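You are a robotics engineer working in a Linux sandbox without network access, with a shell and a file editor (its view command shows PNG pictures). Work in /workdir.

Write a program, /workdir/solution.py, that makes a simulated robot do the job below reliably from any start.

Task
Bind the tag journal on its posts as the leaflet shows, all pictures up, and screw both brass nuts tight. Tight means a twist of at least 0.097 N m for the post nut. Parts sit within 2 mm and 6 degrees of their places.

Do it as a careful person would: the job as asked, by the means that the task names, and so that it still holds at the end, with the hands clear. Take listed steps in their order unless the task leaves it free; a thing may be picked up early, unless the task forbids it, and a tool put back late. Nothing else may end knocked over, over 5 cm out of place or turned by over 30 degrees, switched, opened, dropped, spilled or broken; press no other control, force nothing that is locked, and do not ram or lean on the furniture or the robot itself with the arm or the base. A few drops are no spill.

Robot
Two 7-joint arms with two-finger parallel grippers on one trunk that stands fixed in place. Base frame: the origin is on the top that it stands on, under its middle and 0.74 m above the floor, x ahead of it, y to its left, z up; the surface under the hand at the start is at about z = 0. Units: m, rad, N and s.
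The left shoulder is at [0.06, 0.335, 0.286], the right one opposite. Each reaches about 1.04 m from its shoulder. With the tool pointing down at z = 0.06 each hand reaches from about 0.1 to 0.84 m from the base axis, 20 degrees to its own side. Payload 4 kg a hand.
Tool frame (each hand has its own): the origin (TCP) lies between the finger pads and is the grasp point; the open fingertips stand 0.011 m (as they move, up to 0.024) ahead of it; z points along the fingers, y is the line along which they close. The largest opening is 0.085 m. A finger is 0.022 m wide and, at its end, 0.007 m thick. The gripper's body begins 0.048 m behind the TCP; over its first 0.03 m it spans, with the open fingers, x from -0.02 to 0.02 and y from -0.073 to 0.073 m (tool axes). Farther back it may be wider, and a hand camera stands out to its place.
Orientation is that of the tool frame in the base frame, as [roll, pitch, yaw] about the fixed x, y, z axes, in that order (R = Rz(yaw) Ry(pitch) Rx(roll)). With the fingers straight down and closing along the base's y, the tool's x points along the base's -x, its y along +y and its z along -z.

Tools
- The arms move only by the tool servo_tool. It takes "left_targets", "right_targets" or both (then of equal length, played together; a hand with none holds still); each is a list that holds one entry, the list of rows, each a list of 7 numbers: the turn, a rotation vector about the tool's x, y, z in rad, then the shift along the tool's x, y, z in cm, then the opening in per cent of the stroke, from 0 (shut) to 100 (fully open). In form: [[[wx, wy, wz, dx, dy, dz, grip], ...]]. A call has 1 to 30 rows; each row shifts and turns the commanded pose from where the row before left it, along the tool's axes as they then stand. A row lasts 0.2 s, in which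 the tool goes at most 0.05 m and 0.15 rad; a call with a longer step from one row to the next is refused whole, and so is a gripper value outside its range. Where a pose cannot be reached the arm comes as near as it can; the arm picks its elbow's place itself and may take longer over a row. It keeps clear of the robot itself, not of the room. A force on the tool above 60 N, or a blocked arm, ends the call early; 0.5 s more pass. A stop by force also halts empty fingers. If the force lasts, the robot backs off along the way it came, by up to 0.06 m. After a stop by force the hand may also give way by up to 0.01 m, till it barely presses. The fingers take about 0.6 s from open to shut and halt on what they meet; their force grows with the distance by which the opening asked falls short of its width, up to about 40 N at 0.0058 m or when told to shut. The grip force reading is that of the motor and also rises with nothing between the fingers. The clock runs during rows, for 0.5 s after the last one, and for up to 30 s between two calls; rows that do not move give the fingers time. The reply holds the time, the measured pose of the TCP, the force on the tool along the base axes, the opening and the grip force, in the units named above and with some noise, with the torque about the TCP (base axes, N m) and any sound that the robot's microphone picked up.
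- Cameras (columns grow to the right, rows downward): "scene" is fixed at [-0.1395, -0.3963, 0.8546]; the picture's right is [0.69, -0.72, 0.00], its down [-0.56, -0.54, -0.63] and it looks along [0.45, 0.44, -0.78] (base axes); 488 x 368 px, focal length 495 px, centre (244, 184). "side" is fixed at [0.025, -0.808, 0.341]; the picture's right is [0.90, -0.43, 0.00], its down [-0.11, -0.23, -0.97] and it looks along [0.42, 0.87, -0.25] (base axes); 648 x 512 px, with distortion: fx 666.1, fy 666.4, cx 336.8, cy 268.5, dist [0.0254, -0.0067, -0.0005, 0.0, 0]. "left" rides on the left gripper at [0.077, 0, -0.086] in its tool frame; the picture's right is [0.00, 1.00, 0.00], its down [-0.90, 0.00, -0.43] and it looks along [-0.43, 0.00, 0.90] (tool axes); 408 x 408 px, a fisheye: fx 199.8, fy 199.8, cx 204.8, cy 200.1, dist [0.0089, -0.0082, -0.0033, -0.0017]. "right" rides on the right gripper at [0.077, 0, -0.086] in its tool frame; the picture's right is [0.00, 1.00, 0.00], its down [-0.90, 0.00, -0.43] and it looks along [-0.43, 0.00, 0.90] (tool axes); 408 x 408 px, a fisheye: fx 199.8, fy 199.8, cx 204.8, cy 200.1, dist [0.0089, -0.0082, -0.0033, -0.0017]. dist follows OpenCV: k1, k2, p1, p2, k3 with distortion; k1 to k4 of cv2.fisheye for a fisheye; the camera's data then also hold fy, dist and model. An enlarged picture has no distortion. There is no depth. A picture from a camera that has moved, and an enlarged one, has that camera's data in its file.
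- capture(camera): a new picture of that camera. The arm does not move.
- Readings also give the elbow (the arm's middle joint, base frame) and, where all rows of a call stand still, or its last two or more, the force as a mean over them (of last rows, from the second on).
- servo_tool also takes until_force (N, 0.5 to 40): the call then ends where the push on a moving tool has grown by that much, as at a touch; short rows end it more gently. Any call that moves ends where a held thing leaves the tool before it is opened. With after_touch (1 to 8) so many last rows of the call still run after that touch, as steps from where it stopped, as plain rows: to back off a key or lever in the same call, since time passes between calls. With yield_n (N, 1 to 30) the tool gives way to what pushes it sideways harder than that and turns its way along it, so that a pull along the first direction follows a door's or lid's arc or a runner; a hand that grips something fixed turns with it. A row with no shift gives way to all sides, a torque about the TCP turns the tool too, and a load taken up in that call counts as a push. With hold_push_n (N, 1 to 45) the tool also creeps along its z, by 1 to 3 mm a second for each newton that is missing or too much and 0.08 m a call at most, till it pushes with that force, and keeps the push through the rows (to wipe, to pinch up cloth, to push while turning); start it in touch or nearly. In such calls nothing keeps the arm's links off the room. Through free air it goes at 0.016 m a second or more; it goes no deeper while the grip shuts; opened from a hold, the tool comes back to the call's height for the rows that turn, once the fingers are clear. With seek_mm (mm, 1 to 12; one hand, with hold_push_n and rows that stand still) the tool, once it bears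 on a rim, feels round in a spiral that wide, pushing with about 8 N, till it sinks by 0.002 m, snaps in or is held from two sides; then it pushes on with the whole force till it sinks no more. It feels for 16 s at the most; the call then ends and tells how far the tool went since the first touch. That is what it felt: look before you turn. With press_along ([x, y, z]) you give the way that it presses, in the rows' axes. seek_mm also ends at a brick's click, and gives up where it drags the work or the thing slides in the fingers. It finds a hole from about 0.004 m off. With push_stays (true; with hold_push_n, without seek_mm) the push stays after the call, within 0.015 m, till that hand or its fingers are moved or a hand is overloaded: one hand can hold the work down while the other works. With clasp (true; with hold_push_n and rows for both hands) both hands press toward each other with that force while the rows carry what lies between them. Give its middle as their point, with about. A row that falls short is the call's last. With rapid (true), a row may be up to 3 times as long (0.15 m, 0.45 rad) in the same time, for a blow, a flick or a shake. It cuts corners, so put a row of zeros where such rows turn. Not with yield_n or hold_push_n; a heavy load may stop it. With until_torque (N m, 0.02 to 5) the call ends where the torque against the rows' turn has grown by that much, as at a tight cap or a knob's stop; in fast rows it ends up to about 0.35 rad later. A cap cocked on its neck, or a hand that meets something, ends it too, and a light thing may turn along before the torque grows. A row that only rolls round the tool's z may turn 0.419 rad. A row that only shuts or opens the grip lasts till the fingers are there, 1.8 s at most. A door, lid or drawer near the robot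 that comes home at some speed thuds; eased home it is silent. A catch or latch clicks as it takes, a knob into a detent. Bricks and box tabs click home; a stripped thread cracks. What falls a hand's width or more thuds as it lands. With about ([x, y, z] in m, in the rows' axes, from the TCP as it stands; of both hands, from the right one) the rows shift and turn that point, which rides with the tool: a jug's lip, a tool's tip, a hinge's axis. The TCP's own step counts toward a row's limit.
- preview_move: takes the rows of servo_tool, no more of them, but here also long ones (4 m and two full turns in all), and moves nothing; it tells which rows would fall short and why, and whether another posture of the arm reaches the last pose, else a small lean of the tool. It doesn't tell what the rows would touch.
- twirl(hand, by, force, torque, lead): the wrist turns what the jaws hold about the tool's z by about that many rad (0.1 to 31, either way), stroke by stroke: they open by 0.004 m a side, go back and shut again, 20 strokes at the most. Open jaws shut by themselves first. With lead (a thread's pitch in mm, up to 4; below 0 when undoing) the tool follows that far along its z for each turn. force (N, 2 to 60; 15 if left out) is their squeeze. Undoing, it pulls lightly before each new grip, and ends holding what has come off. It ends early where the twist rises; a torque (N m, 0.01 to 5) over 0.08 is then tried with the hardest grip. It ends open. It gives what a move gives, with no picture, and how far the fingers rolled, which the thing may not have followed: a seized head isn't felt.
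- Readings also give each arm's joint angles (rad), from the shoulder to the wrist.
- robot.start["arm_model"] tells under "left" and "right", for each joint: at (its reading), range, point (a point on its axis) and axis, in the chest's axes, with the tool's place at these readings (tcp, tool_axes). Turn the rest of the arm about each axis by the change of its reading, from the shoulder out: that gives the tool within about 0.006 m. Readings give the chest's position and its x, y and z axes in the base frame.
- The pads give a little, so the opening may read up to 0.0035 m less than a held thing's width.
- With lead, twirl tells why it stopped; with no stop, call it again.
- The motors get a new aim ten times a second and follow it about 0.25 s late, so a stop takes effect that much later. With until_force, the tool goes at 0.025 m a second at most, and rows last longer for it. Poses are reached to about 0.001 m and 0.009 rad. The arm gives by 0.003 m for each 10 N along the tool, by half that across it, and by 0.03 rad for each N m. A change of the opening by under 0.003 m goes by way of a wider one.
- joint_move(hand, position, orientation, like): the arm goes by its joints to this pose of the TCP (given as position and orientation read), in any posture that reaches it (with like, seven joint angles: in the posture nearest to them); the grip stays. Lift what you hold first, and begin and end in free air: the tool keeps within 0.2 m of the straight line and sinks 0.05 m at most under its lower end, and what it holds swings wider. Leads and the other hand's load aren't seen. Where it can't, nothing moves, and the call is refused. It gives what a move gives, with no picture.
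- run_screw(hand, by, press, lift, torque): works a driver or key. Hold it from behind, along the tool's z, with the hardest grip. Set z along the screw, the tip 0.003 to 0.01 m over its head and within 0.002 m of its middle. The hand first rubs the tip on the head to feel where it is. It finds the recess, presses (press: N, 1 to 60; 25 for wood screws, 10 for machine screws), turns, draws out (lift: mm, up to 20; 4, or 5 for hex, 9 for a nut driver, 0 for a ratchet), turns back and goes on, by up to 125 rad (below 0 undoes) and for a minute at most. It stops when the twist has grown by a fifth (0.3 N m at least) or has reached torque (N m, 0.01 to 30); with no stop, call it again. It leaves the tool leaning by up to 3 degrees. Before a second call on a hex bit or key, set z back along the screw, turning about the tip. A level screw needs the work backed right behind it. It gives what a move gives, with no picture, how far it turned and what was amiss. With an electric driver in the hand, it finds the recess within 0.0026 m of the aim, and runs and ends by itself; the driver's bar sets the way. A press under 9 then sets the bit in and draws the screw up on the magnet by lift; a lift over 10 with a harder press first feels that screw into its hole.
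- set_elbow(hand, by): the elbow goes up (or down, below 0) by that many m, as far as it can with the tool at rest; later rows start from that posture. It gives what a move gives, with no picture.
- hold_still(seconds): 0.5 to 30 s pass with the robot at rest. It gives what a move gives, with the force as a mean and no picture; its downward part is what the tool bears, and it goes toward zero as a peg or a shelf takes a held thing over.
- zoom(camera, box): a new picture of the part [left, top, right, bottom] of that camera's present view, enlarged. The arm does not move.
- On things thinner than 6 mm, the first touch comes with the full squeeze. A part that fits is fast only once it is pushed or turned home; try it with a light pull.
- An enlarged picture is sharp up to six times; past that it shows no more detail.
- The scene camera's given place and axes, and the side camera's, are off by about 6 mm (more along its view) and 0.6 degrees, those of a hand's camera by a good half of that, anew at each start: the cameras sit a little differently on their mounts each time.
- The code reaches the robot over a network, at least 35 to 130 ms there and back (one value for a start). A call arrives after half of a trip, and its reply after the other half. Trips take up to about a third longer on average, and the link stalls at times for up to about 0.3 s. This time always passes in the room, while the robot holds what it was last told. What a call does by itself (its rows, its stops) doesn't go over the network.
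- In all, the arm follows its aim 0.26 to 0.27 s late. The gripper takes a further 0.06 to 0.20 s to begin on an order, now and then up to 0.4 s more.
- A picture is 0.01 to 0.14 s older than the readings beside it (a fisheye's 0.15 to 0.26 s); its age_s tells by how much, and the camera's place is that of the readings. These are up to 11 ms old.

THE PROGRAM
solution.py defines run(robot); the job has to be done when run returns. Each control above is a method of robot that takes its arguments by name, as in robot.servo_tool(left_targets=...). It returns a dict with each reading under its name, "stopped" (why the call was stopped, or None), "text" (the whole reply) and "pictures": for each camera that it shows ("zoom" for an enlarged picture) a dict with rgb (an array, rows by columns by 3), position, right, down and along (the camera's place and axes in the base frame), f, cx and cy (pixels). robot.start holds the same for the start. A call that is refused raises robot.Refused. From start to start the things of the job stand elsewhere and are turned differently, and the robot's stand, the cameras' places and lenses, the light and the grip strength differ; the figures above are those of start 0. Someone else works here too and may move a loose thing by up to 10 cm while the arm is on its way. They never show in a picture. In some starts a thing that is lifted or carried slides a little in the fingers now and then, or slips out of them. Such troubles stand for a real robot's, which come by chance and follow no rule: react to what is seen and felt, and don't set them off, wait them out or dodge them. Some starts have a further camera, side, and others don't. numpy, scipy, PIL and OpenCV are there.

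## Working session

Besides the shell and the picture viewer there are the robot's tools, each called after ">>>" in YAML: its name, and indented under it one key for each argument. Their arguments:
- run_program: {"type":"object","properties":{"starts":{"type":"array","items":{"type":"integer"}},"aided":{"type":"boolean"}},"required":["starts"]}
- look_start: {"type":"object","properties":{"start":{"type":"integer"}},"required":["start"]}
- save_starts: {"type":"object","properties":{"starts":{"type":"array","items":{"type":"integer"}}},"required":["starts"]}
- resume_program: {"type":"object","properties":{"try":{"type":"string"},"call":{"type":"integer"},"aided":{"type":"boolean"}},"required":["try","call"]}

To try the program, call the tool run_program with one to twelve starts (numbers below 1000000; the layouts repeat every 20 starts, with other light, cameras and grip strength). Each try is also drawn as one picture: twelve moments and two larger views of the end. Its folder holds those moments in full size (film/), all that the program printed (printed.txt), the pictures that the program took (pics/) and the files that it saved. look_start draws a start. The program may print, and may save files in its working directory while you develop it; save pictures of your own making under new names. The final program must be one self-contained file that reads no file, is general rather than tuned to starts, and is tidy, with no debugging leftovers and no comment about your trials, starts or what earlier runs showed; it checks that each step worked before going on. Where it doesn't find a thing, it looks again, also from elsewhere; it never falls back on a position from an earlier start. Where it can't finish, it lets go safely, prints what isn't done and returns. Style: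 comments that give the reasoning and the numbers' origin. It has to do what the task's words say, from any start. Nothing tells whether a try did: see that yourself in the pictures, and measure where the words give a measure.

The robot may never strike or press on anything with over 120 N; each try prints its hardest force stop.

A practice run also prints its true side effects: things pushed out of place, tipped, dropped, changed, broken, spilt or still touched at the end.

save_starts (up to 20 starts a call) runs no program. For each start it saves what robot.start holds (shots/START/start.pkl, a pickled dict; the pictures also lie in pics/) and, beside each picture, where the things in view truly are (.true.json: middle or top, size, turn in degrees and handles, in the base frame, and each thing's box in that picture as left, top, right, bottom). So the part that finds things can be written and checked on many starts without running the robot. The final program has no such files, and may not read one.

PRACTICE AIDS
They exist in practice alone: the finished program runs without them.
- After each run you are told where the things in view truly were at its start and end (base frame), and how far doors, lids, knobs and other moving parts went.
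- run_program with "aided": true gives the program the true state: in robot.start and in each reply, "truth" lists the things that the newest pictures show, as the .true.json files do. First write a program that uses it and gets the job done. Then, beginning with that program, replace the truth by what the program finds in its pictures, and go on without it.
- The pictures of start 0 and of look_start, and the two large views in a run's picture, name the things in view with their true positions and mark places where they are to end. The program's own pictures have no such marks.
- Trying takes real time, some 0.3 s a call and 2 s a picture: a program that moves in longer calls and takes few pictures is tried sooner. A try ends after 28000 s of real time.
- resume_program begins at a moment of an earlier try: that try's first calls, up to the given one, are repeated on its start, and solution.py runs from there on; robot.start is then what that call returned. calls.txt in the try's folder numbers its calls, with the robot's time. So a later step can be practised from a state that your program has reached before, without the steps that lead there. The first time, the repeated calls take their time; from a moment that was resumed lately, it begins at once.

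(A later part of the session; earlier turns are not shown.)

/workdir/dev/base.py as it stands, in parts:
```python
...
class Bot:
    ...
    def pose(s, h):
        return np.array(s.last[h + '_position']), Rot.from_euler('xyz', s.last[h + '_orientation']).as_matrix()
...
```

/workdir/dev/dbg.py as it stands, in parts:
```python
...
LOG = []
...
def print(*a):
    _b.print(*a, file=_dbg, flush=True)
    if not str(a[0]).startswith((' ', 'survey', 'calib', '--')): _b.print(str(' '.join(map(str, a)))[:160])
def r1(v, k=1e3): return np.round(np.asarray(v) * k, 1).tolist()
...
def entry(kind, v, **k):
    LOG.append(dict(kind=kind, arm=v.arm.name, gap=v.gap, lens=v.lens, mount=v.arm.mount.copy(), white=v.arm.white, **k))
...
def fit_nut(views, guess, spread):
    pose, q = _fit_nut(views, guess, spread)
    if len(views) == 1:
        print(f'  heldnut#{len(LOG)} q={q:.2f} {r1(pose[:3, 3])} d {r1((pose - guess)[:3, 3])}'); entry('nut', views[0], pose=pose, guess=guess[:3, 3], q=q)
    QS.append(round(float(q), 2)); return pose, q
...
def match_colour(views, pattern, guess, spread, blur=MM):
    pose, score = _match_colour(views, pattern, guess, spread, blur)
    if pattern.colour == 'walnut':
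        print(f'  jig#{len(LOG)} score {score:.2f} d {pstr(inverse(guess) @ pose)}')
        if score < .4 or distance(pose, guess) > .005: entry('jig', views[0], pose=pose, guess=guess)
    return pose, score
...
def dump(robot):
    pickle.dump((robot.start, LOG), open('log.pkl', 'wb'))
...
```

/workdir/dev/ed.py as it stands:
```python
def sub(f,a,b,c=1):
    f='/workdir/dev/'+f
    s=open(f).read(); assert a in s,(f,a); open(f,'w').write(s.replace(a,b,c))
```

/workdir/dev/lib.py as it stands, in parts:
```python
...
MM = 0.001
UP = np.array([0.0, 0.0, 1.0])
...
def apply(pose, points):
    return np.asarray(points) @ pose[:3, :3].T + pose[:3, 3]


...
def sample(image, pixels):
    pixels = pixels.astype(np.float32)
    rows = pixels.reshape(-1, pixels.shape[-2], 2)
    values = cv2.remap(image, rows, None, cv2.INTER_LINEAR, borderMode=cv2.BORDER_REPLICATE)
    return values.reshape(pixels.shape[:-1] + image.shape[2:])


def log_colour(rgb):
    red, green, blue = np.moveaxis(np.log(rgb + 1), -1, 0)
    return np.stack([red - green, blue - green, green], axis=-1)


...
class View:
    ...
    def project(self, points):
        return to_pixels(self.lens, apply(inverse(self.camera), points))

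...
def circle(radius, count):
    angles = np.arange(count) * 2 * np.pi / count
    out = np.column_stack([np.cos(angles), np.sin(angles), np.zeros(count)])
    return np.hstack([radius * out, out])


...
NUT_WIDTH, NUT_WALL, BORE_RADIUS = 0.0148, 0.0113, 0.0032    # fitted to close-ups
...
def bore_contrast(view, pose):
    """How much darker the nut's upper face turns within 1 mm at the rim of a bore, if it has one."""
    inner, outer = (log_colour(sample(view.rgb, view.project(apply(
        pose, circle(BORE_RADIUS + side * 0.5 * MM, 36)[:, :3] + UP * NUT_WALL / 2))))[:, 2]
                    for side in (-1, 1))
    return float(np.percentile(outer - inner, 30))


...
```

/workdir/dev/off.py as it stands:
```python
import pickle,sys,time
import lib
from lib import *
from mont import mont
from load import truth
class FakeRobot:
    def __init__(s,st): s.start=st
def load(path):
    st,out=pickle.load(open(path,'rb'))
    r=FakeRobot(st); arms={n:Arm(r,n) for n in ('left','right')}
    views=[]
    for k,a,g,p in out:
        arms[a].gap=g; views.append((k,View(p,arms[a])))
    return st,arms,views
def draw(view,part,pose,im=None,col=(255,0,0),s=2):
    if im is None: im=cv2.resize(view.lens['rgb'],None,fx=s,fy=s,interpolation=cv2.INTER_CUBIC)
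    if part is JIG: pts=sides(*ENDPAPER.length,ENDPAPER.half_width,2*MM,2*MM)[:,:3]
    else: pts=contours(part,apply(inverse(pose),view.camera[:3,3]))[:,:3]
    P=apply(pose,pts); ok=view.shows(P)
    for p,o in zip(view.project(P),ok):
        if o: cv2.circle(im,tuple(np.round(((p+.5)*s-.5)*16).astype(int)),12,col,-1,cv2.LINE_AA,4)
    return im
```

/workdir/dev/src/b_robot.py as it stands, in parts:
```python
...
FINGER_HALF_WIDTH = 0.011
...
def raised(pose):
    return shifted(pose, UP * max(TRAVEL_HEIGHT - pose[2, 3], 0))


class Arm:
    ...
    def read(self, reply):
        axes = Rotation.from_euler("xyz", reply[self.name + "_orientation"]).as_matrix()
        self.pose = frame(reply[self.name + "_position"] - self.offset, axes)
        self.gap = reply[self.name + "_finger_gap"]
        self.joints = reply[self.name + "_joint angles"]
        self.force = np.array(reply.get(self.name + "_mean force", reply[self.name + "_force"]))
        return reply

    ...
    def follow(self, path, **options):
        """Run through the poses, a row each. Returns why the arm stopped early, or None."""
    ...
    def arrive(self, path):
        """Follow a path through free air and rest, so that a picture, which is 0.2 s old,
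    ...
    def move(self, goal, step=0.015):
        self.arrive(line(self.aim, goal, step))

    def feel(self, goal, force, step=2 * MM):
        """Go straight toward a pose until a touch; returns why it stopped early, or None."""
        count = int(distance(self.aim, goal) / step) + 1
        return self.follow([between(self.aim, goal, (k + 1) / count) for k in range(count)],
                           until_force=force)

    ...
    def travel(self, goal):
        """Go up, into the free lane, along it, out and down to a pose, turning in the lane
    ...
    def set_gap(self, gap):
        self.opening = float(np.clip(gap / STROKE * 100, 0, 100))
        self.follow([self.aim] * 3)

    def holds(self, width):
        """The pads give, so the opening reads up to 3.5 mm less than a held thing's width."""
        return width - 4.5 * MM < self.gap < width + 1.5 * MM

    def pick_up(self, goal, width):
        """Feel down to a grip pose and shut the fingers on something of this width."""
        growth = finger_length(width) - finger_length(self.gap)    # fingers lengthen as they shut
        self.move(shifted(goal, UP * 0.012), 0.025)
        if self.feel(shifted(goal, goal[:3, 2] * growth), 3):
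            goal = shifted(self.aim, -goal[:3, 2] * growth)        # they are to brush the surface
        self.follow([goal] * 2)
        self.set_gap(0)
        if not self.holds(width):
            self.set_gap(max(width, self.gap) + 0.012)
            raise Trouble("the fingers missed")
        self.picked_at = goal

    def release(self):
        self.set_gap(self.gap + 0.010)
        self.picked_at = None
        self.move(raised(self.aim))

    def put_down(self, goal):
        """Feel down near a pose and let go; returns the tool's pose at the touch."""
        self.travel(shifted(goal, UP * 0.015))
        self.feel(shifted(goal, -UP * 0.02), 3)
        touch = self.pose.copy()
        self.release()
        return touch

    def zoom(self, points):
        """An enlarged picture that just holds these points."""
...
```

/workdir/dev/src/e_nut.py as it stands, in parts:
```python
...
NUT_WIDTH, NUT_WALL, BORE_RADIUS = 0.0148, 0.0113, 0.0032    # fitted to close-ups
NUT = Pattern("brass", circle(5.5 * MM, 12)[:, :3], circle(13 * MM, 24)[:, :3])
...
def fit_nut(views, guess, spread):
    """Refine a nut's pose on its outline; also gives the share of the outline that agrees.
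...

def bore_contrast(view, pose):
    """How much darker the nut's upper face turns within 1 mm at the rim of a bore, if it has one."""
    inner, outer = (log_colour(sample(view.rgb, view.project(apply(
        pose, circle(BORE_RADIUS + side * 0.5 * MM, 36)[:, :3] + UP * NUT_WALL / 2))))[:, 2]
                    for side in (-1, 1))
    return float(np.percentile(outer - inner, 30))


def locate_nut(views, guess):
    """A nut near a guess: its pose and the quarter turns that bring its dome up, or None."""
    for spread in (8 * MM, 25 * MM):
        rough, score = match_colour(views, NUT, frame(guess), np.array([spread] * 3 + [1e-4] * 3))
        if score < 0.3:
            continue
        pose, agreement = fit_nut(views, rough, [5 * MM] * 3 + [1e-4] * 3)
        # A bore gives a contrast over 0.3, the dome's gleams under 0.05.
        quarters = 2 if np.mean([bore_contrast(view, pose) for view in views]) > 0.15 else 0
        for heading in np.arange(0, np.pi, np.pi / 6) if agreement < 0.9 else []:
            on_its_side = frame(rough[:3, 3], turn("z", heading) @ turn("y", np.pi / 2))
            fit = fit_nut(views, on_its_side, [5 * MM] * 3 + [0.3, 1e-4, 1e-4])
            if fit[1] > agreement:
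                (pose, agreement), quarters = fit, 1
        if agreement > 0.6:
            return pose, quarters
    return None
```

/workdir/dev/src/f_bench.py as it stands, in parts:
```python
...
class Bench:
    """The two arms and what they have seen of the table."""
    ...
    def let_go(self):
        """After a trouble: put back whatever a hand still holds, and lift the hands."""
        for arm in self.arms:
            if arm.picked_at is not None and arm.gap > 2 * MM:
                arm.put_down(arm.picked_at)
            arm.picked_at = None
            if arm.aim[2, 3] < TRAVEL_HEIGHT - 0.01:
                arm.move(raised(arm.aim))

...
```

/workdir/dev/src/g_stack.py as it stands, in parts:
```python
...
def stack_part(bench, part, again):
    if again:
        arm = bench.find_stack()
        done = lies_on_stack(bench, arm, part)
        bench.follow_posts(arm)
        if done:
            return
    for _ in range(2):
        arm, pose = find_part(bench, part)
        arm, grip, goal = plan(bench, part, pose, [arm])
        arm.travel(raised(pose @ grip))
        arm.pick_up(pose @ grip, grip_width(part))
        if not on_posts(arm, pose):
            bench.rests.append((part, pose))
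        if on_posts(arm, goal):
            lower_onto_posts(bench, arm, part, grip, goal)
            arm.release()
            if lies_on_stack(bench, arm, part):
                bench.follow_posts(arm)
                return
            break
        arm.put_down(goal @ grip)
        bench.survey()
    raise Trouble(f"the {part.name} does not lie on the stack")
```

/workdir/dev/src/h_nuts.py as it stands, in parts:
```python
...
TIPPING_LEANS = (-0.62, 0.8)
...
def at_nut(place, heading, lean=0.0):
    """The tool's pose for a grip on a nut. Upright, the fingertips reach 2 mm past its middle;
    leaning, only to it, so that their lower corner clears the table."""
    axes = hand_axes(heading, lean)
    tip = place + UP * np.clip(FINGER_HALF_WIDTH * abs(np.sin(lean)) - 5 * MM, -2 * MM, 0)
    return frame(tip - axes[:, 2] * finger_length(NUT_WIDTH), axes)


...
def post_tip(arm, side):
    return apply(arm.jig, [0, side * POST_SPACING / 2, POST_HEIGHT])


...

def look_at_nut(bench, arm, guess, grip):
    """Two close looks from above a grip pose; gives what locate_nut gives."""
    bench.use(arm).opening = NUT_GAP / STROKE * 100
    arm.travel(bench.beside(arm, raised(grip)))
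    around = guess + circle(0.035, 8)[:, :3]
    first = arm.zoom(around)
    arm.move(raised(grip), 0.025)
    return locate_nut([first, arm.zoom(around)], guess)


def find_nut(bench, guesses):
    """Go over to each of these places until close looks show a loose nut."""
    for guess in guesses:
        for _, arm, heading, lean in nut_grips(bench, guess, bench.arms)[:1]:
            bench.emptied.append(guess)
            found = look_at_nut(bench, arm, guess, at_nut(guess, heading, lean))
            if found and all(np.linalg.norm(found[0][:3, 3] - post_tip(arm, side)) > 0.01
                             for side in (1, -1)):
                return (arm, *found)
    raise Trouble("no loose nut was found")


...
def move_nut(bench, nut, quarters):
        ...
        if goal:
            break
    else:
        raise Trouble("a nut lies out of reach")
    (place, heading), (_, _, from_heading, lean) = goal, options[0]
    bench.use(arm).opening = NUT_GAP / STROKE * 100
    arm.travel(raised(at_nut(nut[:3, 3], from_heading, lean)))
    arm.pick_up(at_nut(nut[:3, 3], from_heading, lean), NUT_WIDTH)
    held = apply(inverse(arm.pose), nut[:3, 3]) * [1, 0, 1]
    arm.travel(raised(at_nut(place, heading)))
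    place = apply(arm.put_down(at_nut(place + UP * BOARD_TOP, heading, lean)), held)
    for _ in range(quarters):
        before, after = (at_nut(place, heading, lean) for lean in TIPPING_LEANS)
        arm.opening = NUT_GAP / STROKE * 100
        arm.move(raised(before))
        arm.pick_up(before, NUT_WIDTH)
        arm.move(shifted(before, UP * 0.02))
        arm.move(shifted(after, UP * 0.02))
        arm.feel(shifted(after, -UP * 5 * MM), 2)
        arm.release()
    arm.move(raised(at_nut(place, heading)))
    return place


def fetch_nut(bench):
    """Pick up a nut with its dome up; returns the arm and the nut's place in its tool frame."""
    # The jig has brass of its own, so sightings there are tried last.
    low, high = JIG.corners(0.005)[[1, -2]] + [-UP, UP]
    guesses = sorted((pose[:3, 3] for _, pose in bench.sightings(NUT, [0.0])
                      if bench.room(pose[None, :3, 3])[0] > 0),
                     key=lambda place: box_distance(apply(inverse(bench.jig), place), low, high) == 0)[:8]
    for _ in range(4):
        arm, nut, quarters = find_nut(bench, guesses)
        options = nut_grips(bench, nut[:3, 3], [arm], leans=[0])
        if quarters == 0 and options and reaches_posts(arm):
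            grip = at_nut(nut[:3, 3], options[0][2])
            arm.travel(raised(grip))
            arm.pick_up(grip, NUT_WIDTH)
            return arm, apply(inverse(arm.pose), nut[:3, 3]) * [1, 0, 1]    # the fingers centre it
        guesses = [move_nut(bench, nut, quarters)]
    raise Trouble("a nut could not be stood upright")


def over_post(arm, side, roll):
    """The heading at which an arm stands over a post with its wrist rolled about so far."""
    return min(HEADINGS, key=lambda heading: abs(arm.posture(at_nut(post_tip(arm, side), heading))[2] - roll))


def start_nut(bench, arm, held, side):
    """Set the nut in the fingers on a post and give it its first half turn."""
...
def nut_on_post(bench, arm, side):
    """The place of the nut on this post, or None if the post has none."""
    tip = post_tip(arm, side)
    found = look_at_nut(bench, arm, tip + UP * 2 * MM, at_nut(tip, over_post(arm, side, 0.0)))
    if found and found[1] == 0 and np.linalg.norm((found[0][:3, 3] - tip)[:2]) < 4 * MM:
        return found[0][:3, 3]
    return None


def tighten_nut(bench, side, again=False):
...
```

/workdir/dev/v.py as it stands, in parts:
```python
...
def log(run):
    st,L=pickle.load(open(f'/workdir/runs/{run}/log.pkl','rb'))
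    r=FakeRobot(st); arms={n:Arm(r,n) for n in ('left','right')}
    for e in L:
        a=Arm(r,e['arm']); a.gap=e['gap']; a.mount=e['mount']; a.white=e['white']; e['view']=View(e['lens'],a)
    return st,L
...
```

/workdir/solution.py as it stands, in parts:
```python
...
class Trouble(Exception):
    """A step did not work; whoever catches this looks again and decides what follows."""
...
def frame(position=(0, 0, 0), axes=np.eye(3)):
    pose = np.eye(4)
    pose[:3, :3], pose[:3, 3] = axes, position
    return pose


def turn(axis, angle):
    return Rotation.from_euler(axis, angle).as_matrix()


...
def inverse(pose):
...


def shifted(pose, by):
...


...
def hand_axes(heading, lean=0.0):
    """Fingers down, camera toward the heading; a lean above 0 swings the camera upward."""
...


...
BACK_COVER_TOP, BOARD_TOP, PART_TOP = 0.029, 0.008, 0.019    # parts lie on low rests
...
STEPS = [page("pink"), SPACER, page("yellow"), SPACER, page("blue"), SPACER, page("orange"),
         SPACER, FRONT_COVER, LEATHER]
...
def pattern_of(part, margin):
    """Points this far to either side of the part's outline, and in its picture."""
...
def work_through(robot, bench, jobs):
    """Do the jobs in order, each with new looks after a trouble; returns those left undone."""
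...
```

View /workdir/dev/v2.png

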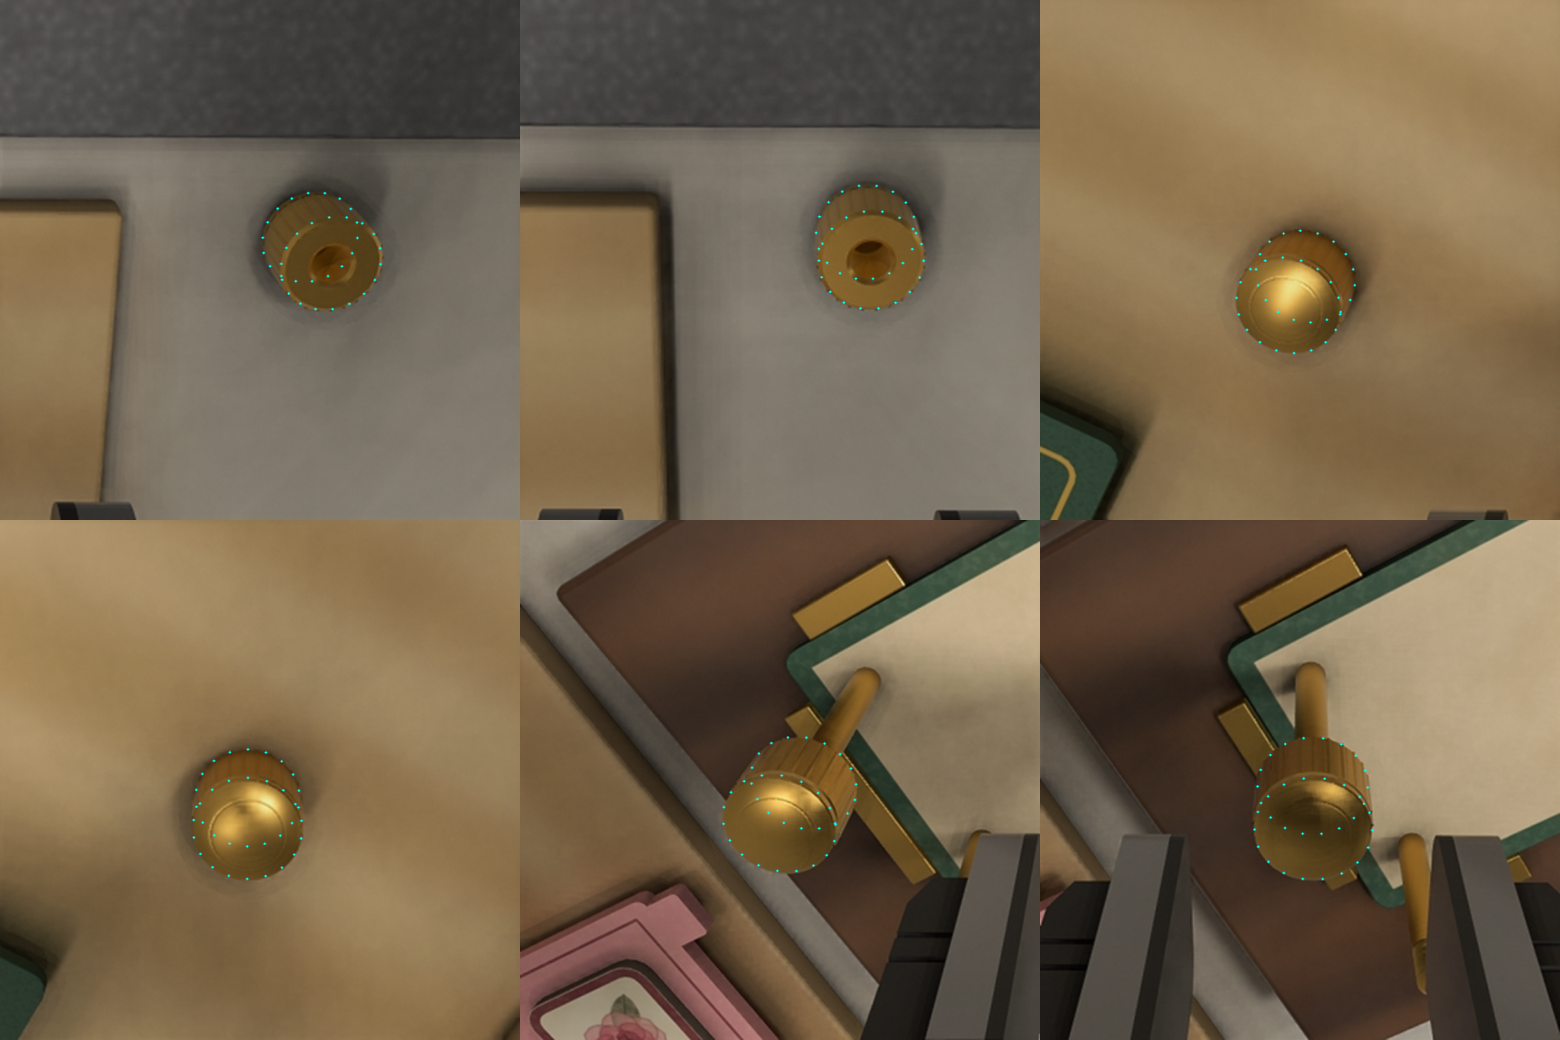

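View /workdir/runs/028_start8/film.png

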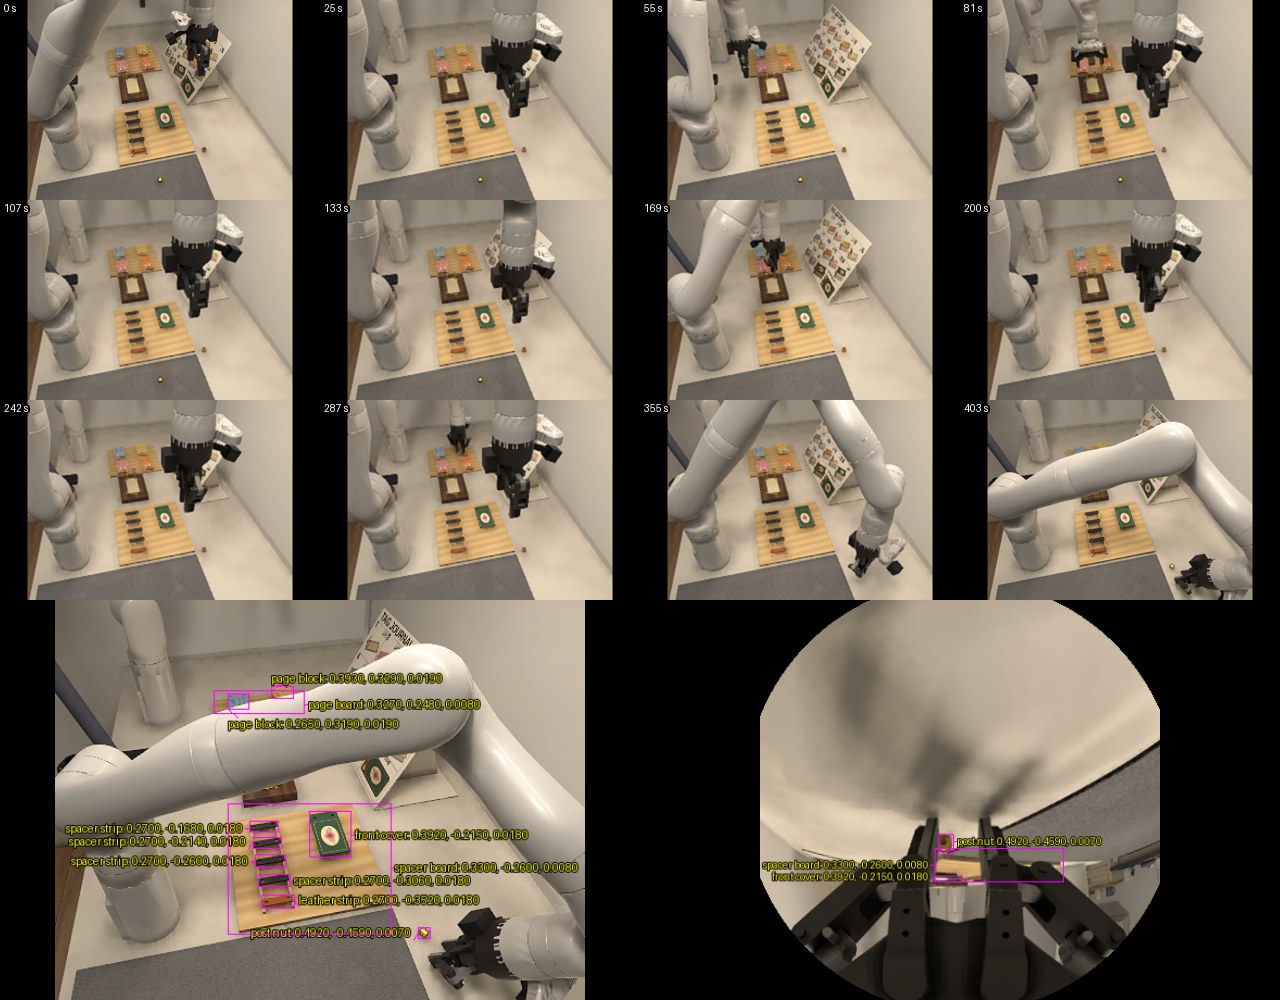

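```bash
cd /workdir/dev; cat n5.py; ls ../runs | tr '\n' ' '
```

```text
from v import *
def roughness(view, places):
    fine = cv2.GaussianBlur(view.colours(), (0, 0), 1.5)
    edges = abs(fine - cv2.GaussianBlur(fine, (0, 0), 4)).max(axis=2).astype(np.float32)
    discs = places[:, None] + grid((-0.03, 0.031), (-0.03, 0.031), 0.0, 0.002).reshape(-1, 3)
    return np.where(view.shows(discs).all(axis=1), sample(edges, view.project(discs)).max(axis=1), np.inf), edges
ims=[]
for run in ('021_start4','021_start14','021_start15','021_start8','021_start10','020_start3'):
    st,L=log(run)
    tiles=[e['view'] for e in L if e['kind']=='tile'][-10:]
    places=grid((0.2,0.56),(-0.5,0.51),0.0,0.025).reshape(-1,3)
    t=time.time()
    R=np.array([roughness(v,places)[0] for v in tiles]); r=np.where(np.isfinite(R),R,0).max(0); r[~np.isfinite(R).any(0)]=np.inf
    print(run,time.time()-t,np.round(np.percentile(r[np.isfinite(r)],[5,10,20,30,50]),3))
    G=grid((0.05,0.62),(-0.62,0.62),0.0,0.002); im=np.zeros(G.shape,np.uint8)
    for v in tiles:
        ok=v.shows(G); im[ok]=sample(v.rgb,v.project(G))[ok]
    for p,x in zip(places,r):
        if x<.06: cv2.circle(im,(int((p[0]-.05)/.002),int((p[1]+.62)/.002)),2,(0,255,0) if x<.02 else (255,255,0) if x<.035 else (255,0,0),-1)
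    ims.append(im[::-1])
cv2.imwrite('v1.png',np.hstack(ims)[...,::-1])
002_start10 003_start0 004_start0 005_start0 006_start0 007_start0 007_start10 007_start14 007_start15 007_start3 007_start7 008_start0 008_start15 011_start14 012_start15 012_start38 012_start48 012_start6 013_start0 014_start0 015_start0 016_start0 017_start0 018_start5 019_start0 019_start3 020_start1 020_start19 020_start3 021_start10 021_start12 021_start14 021_start15 021_start4 021_start8 022_start1 023_start1 024_start1 025_start1 026_start1 027_start10 027_start14 027_start15 027_start4 027_start5 027_start8 028_start14 028_start15 028_start4 028_start8 
```

```bash
cd /workdir/dev; cat n3.py; cat > n6.py <<'E'
from v import *
import glob
def ring(view,pose,r): return log_colour(sample(view.rgb, view.project(apply(pose, circle(r, 36)[:, :3] + UP * NUT_WALL / 2))))
def feats(view,pose):
    a,b,c,d=(ring(view,pose,r*MM) for r in (2.4,4.0,5.0,6.0))
    ann=np.stack([b,c,d])[...,2]
    rough=np.percentile(ann,90)-np.percentile(ann,10)
    step=np.percentile(np.linalg.norm(a-b,axis=1),30); base=np.percentile(np.linalg.norm(b-ring(view,pose,5.6*MM),axis=1),50)
    sat=np.median((a-b)[:,0]-(a-b)[:,1])
    return bore_contrast(view,pose),rough,step,base,sat
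for run in sorted(glob.glob('../runs/02[78]*')):
    run=run.split('/')[-1]; st,L=log(run)
    for k,e in enumerate(L):
        if e['kind']=='nut' and e['q']==0 and e['pose'][2,2]>.9 and e['pose'][2,3]<.03 and e['pose'][2,3]!=.019: print(run,k,np.round(e['pose'][:3,3]*1e3),np.round(feats(e['view'],e['pose']),2))
E
python3 n6.py
```

```text
from v import *
def nut_sets():
    for s in (4,14,15,8,10,12):
        st,L=log(f'021_start{s}')
        N=[e for e in L if e['kind']=='nut']
        for i in range(0,len(N),3): yield s,N[i:i+3]
def overlay(v,pose,size=300,margin=.014):
    c=v.project(pose[:3,3]); h=margin/v.pixel_size(pose[:3,3]); s=size/(2*h)
    M=np.array([[s,0,-(c[0]-h)*s],[0,s,-(c[1]-h)*s]]); im=cv2.warpAffine(v.lens['rgb'],M,(size,size),flags=cv2.INTER_CUBIC)
    pts=np.vstack([NUT_RIMS[::3],circle(BORE_RADIUS,12)[:,:3]+UP*NUT_WALL/2])
    for p in v.project(apply(pose,pts)): cv2.circle(im,tuple(np.round((M@[*p,1])*16).astype(int)),14,(0,255,255),-1,cv2.LINE_AA,4)
    return im
if __name__=='__main__':
    ims=[]
    rng=np.random.default_rng(0)
    for s,N in nut_sets():
        vs=[e['view'] for e in N]; c=N[0]['c']; tilt=N[0]['tilt']
        true=frame(c+UP*(1 if tilt else -1)*NUT_DOME/2)
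        g=shifted(true,rng.normal(0,3*MM,3))
        t=time.time()
        rough,score=match_colour(vs[:2],NUT,g,np.array([8*MM]*3+[1e-4]*3))
        pose,q=fit_nut(vs[:2],rough,np.array([5*MM]*3+[1e-4]*3))
        p3,q3=fit_nut(vs,pose,np.array([5*MM]*3+[1e-4]*3))
        ql=max(fit_nut(vs[:2],frame(pose[:3,3],turn('z',a)@turn('y',np.pi/2)),np.array([5*MM]*3+[.3,1e-4,1e-4]))[1] for a in np.arange(6)*np.pi/6)
        print(s,N[0]['arm'],tilt,f'score {score:.2f}',np.round((rough-true)[:3,3]*1e3,1),'fit',np.round((pose-true)[:3,3]*1e3,1),f'q {q:.2f}','3:',np.round((p3-true)[:3,3]*1e3,1),f'q {q3:.2f} lying {ql:.2f}','bore',[round(bore_contrast(v,pose),2) for v in vs],f'{time.time()-t:.1f}s')
        ims+=[overlay(v,pose) for v in vs]
    mont(ims,cols=6,size=300)
027_start10 24 [ 122. -222.    5.] [-0.03  0.97  0.05  0.08 -0.  ]
027_start10 25 [ 122. -222.    5.] [-0.02  1.    0.04  0.09  0.02]
027_start10 29 [204. -65.   7.] [-0.16  0.77  0.18  0.14 -0.06]
027_start10 30 [204. -65.   7.] [-0.18  0.87  0.29  0.24 -0.14]
027_start14 21 [ 216. -130.   16.] [-0.11  0.79  0.11  0.09 -0.03]
027_start14 22 [ 216. -130.   16.] [-0.19  0.83  0.15  0.16 -0.05]
027_start14 26 [ 170. -185.    8.] [0.93 0.08 1.36 0.02 1.1 ]
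027_start14 27 [ 170. -185.    8.] [0.38 0.13 0.74 0.02 0.71]
027_start15 24 [451. -41.  16.] [-0.07  0.92  0.1   0.21 -0.01]
027_start15 25 [451. -41.  16.] [-0.15  0.81  0.19  0.27 -0.1 ]
027_start4 24 [ 380. -114.    8.] [0.72 0.15 1.38 0.03 1.3 ]
027_start4 25 [ 380. -114.    8.] [0.57 0.07 1.14 0.02 1.12]
027_start5 24 [ 359. -247.   14.] [-0.14  0.99  0.14  0.21 -0.06]
027_start5 25 [ 359. -247.   14.] [-0.21  0.84  0.29  0.3  -0.19]
027_start5 29 [ 193. -258.    5.] [-0.05  1.07  0.08  0.14  0.01]
027_start5 30 [ 193. -258.    5.] [-0.1   0.91  0.15  0.24 -0.02]
027_start8 24 [ 318. -470.   10.] [-0.1   0.93  0.16  0.28 -0.04]
027_start8 25 [ 318. -470.   10.] [-0.1   0.86  0.09  0.16 -0.03]
027_start8 55 [ 490. -393.    8.] [0.98 0.08 1.75 0.02 1.64]
027_start8 56 [ 490. -393.    8.] [1.33 0.13 2.24 0.03 2.04]
028_start14 21 [ 216. -132.   14.] [-0.13  1.02  0.11  0.21 -0.03]
028_start14 22 [ 216. -132.   14.] [-0.03  0.97  0.06  0.11  0.01]
028_start14 26 [ 170. -184.    6.] [0.04 0.08 0.56 0.04 1.03]
028_start14 27 [ 170. -184.    6.] [0.27 0.12 0.69 0.03 0.85]
028_start14 28 [ 351. -107.   13.] [-0.19  0.95  0.21  0.2  -0.06]
028_start14 29 [ 351. -107.   13.] [-0.1   0.94  0.15  0.16 -0.02]
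028_start15 24 [450. -41.  15.] [-0.08  0.91  0.1   0.21 -0.01]
028_start15 25 [450. -41.  15.] [-0.15  0.82  0.18  0.25 -0.11]
028_start15 29 [ 156. -345.    8.] [-0.18  0.84  0.23  0.24 -0.08]
028_start15 30 [ 156. -345.    8.] [-0.24  0.74  0.38  0.34 -0.32]
028_start15 31 [500. 490.   5.] [0.01 0.93 0.04 0.06 0.01]
028_start15 32 [500. 490.   5.] [-0.11  0.87  0.13  0.18 -0.03]
028_start4 24 [ 381. -115.    8.] [0.71 0.14 1.4  0.03 1.25]
028_start4 25 [ 381. -115.    8.] [0.49 0.09 1.   0.02 0.99]
028_start4 26 [531. 429.   6.] [0.01 0.53 0.04 0.04 0.01]
028_start4 27 [531. 429.   6.] [-0.06  1.    0.04  0.09  0.01]
028_start4 31 [ 199. -360.   12.] [-0.17  0.93  0.2   0.24 -0.09]
028_start4 32 [ 199. -360.   12.] [-0.15  0.86  0.19  0.19 -0.08]
028_start4 33 [439.  72.   5.] [-0.13  0.76  0.08  0.06 -0.02]
028_start4 34 [439.  72.   5.] [0.02 1.07 0.07 0.05 0.02]
028_start8 24 [ 318. -470.    9.] [-0.12  0.89  0.18  0.26 -0.05]
028_start8 25 [ 318. -470.    9.] [-0.1   0.88  0.09  0.19 -0.  ]
028_start8 53 [ 491. -393.    8.] [0.97 0.07 1.73 0.02 1.65]
028_start8 54 [ 491. -393.    8.] [1.32 0.13 2.25 0.03 2.08]
```

```bash
cd /workdir/dev; python3 - <<'E'
from ed import *
sub('src/b_robot.py',"""        self.follow([goal] * 2)
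        self.set_gap(0)
        if not self.holds(width):
            self.set_gap(max(width, self.gap) + 0.012)
            raise Trouble("the fingers missed")
        self.picked_at = goal
""","""        self.follow([goal] * 2)
        self.grip(width)

    def grip(self, width):
        self.set_gap(0)
        if not self.holds(width):
            self.set_gap(max(width, self.gap) + 0.012)
            raise Trouble("the fingers missed")
        self.picked_at = self.aim.copy()

    def in_fingers(self, place):
        \"\"\"Where the middle of a thing at this place comes to lie, in the tool frame, once
        the fingers have centred it.\"\"\"
        return apply(inverse(self.pose), place) * [1, 0, 1]
""")
sub('src/b_robot.py',"""    def put_down(self, goal):
        \"\"\"Feel down near a pose and let go; returns the tool's pose at the touch.\"\"\"
        self.travel(shifted(goal, UP * 0.015))
        self.feel(shifted(goal, -UP * 0.02), 3)
        touch = self.pose.copy()
        self.release()
        return touch
""","""    def set_down(self, goal):
        \"\"\"Go over to a pose and feel down till what the fingers hold stands there.\"\"\"
        self.travel(shifted(goal, UP * 0.015))
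        self.feel(shifted(goal, -UP * 0.02), 3)
""")
sub('src/f_bench.py',"""                arm.put_down(arm.picked_at)
""","""                arm.set_down(arm.picked_at)
                arm.release()
""")
sub('src/g_stack.py',"""        arm.put_down(goal @ grip)
""","""        arm.set_down(goal @ grip)
        arm.release()
""")
sub('src/h_nuts.py',"""    \"\"\"The tool's pose for a grip on a nut. Upright, the fingertips reach 2 mm past its middle;
    leaning, only to it, so that their lower corner clears the table.\"\"\"
    axes = hand_axes(heading, lean)
    tip = place + UP * np.clip(FINGER_HALF_WIDTH * abs(np.sin(lean)) - 5 * MM, -2 * MM, 0)
""","""    \"\"\"The tool's pose for a grip on a nut. The fingertips reach some 2 mm past its middle:
    downward if they are upright, sideways if they lean, so that their corner clears the table.\"\"\"
    axes = hand_axes(heading, lean)
    tip = place + np.r_[4 * MM * axes[:2, 2],
                        np.clip(FINGER_HALF_WIDTH * abs(np.sin(lean)) - 5 * MM, -2 * MM, 0)]
""")
s=open('src/h_nuts.py').read()
a=s.index("    held = apply(inverse(arm.pose), nut[:3, 3]) * [1, 0, 1]\n    arm.travel(raised(at_nut(place, heading)))"); b=s.index("    arm.move(raised(at_nut(place, heading)))\n    return place")
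s=s[:a]+'''    held = arm.in_fingers(nut[:3, 3])
    arm.travel(raised(at_nut(place, heading)))
    arm.set_down(at_nut(place + UP * BOARD_TOP, heading, lean))
    place = apply(arm.pose, held)
    for _ in range(quarters):
        # Opened just a little, the fingers keep the nut from rolling off as they swing round it.
        arm.set_gap(NUT_WIDTH + 5 * MM)
        arm.arrive([at_nut(place + UP * MM, heading, swing)
                    for swing in np.linspace(lean, TIPPING_LEANS[0], 26)])
        arm.grip(NUT_WIDTH)
        held, lean = arm.in_fingers(place), TIPPING_LEANS[1]
        arm.move(shifted(arm.aim, UP * 0.02))
        arm.move(at_nut(place + UP * 0.02, heading, lean))
        arm.feel(at_nut(place - UP * 5 * MM, heading, lean), 2)
        place[:2] = apply(arm.pose, held)[:2]
    arm.release()
'''+s[b:]
s=s.replace("return arm, apply(inverse(arm.pose), nut[:3, 3]) * [1, 0, 1]    # the fingers centre it","return arm, arm.in_fingers(nut[:3, 3])")
s=s.replace("held = apply(inverse(arm.pose), nut[:3, 3]) * [1, 0, 1]","held = arm.in_fingers(nut[:3, 3])")
s=s.replace("def look_at_nut(bench, arm, guess, grip):\n    \"\"\"Two close looks from above a grip pose; gives what locate_nut gives.\"\"\"","def look_at_nut(bench, arm, guess, grip):\n    \"\"\"Two close looks at a place from above a grip pose.\"\"\"")
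s=s.replace("    return locate_nut([first, arm.zoom(around)], guess)","    return [first, arm.zoom(around)]")
s=s.replace("found = look_at_nut(bench, arm, guess, at_nut(guess, heading, lean))","found = locate_nut(look_at_nut(bench, arm, guess, at_nut(guess, heading, lean)), guess)")
s=s.replace('''    tip = post_tip(arm, side)
    found = look_at_nut(bench, arm, tip + UP * 2 * MM, at_nut(tip, over_post(arm, side, 0.0)))
    if found and found[1] == 0 and np.linalg.norm((found[0][:3, 3] - tip)[:2]) < 4 * MM:
        return found[0][:3, 3]
    return None
''','''    tip = post_tip(arm, side)
    views = look_at_nut(bench, arm, tip, at_nut(tip, over_post(arm, side, 0.0)))
    rough, score = match_colour(views, NUT, frame(tip + UP * 2 * MM), np.array([3 * MM] * 3 + [1e-4] * 3))
    nut, agreement = fit_nut(views, rough, [3 * MM] * 3 + [1e-4] * 3)
    there = score > 0.3 and agreement > 0.55 and np.linalg.norm((nut[:3, 3] - tip)[:2]) < 5 * MM
    return nut[:3, 3] if there else None
''')
open('src/h_nuts.py','w').write(s)
s=open('src/e_nut.py').read()
a=s.index("def bore_contrast"); b=s.index("def locate_nut")
s=s[:a]+'''def bore_contrast(view, pose):
    """How much deeper the colour of the nut's upper face is just within the rim of a bore
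    than just outside it. Light comes back from a bore only after several bounces on brass."""
    inner, outer = (log_colour(sample(view.rgb, view.project(apply(
        pose, circle(BORE_RADIUS + side * 0.8 * MM, 36)[:, :3] + UP * NUT_WALL / 2))))
                    for side in (-1, 1))
    return float(np.median((inner - outer) @ [1, -1, 0]))


'''+s[b:]
s=s.replace("A bore gives a contrast over 0.3, the dome's gleams under 0.05.","A bore gives a contrast over 0.7, the dome's gleams under 0.05.").replace("for view in views]) > 0.15 else 0","for view in views]) > 0.35 else 0")
open('src/e_nut.py','w').write(s)
sub('dbg.py',"""    if len(views) == 1:
        print(f'  heldnut#{len(LOG)} q={q:.2f} {r1(pose[:3, 3])} d {r1((pose - guess)[:3, 3])}'); entry('nut', views[0], pose=pose, guess=guess[:3, 3], q=q)""","""    if spread[0] < .004:
        print(f'  {"heldnut" if len(views) == 1 else "postnut"}#{len(LOG)} q={q:.2f} {r1(pose[:3, 3])} d {r1((pose - guess)[:3, 3])}')
        for v in views: entry('nut', v, pose=pose, guess=guess[:3, 3], q=q)""")
E
cat > t_nuts.py <<'E'
def run(robot):
    bench = Bench(robot)
    def put(side, again):
        start_nut(bench, *fetch_nut(bench), side)
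        arm = min(bench.arms, key=lambda a: a.parked)
        print('  on post', nut_on_post(bench, arm, side), post_tip(arm, side))
    def lying(again):
        arm, nut, q = find_nut(bench, [np.array(TRUE[0])])
        place = move_nut(bench, nut, 1 if q == 2 else 0) if 0 else None
    try:
        print(work_through(robot, bench, [('ready', bench.get_ready), ('n1', partial(put, 1)), ('n2', partial(put, -1))]))
    finally: dump(robot)
ATTEMPTS = 3
# test only: the yellow page is not there in the real job
_sightings = Bench.sightings
def sightings(self, pattern, yaws):
    seen = _sightings(self, pattern, yaws)
    if pattern is NUT:
        y = _sightings(self, pattern_of(STEPS[2], 3 * MM), np.arange(0, 2 * np.pi, np.pi / 24))[0][1]
        seen = [s for s in seen if np.linalg.norm((s[1][:3, 3] - apply(y, STEPS[2].middle))[:2]) > .075]
    return seen
Bench.sightings = sightings
# test only: on odd runs stop after one quarter turn, to see a nut on its side
_move_nut = move_nut
ONCE = [1]
def move_nut(bench, nut, quarters):
    if quarters == 2 and ONCE and int(bench.arms[0].white[2] * 1e4) % 2:
        ONCE.pop(); quarters = 1; print('TEST: one quarter only')
        nut = frame(nut[:3, 3], turn('z', bench.test_heading) @ turn('y', np.pi / 2))
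    return _move_nut(bench, nut, quarters)
Bench.test_heading = 0.0
E
python3 build.py dbg.py t_nuts.py; python3 -m pyflakes ../solution.py 2>&1 | head
```

```text
python3.13: No module named pyflakes
```

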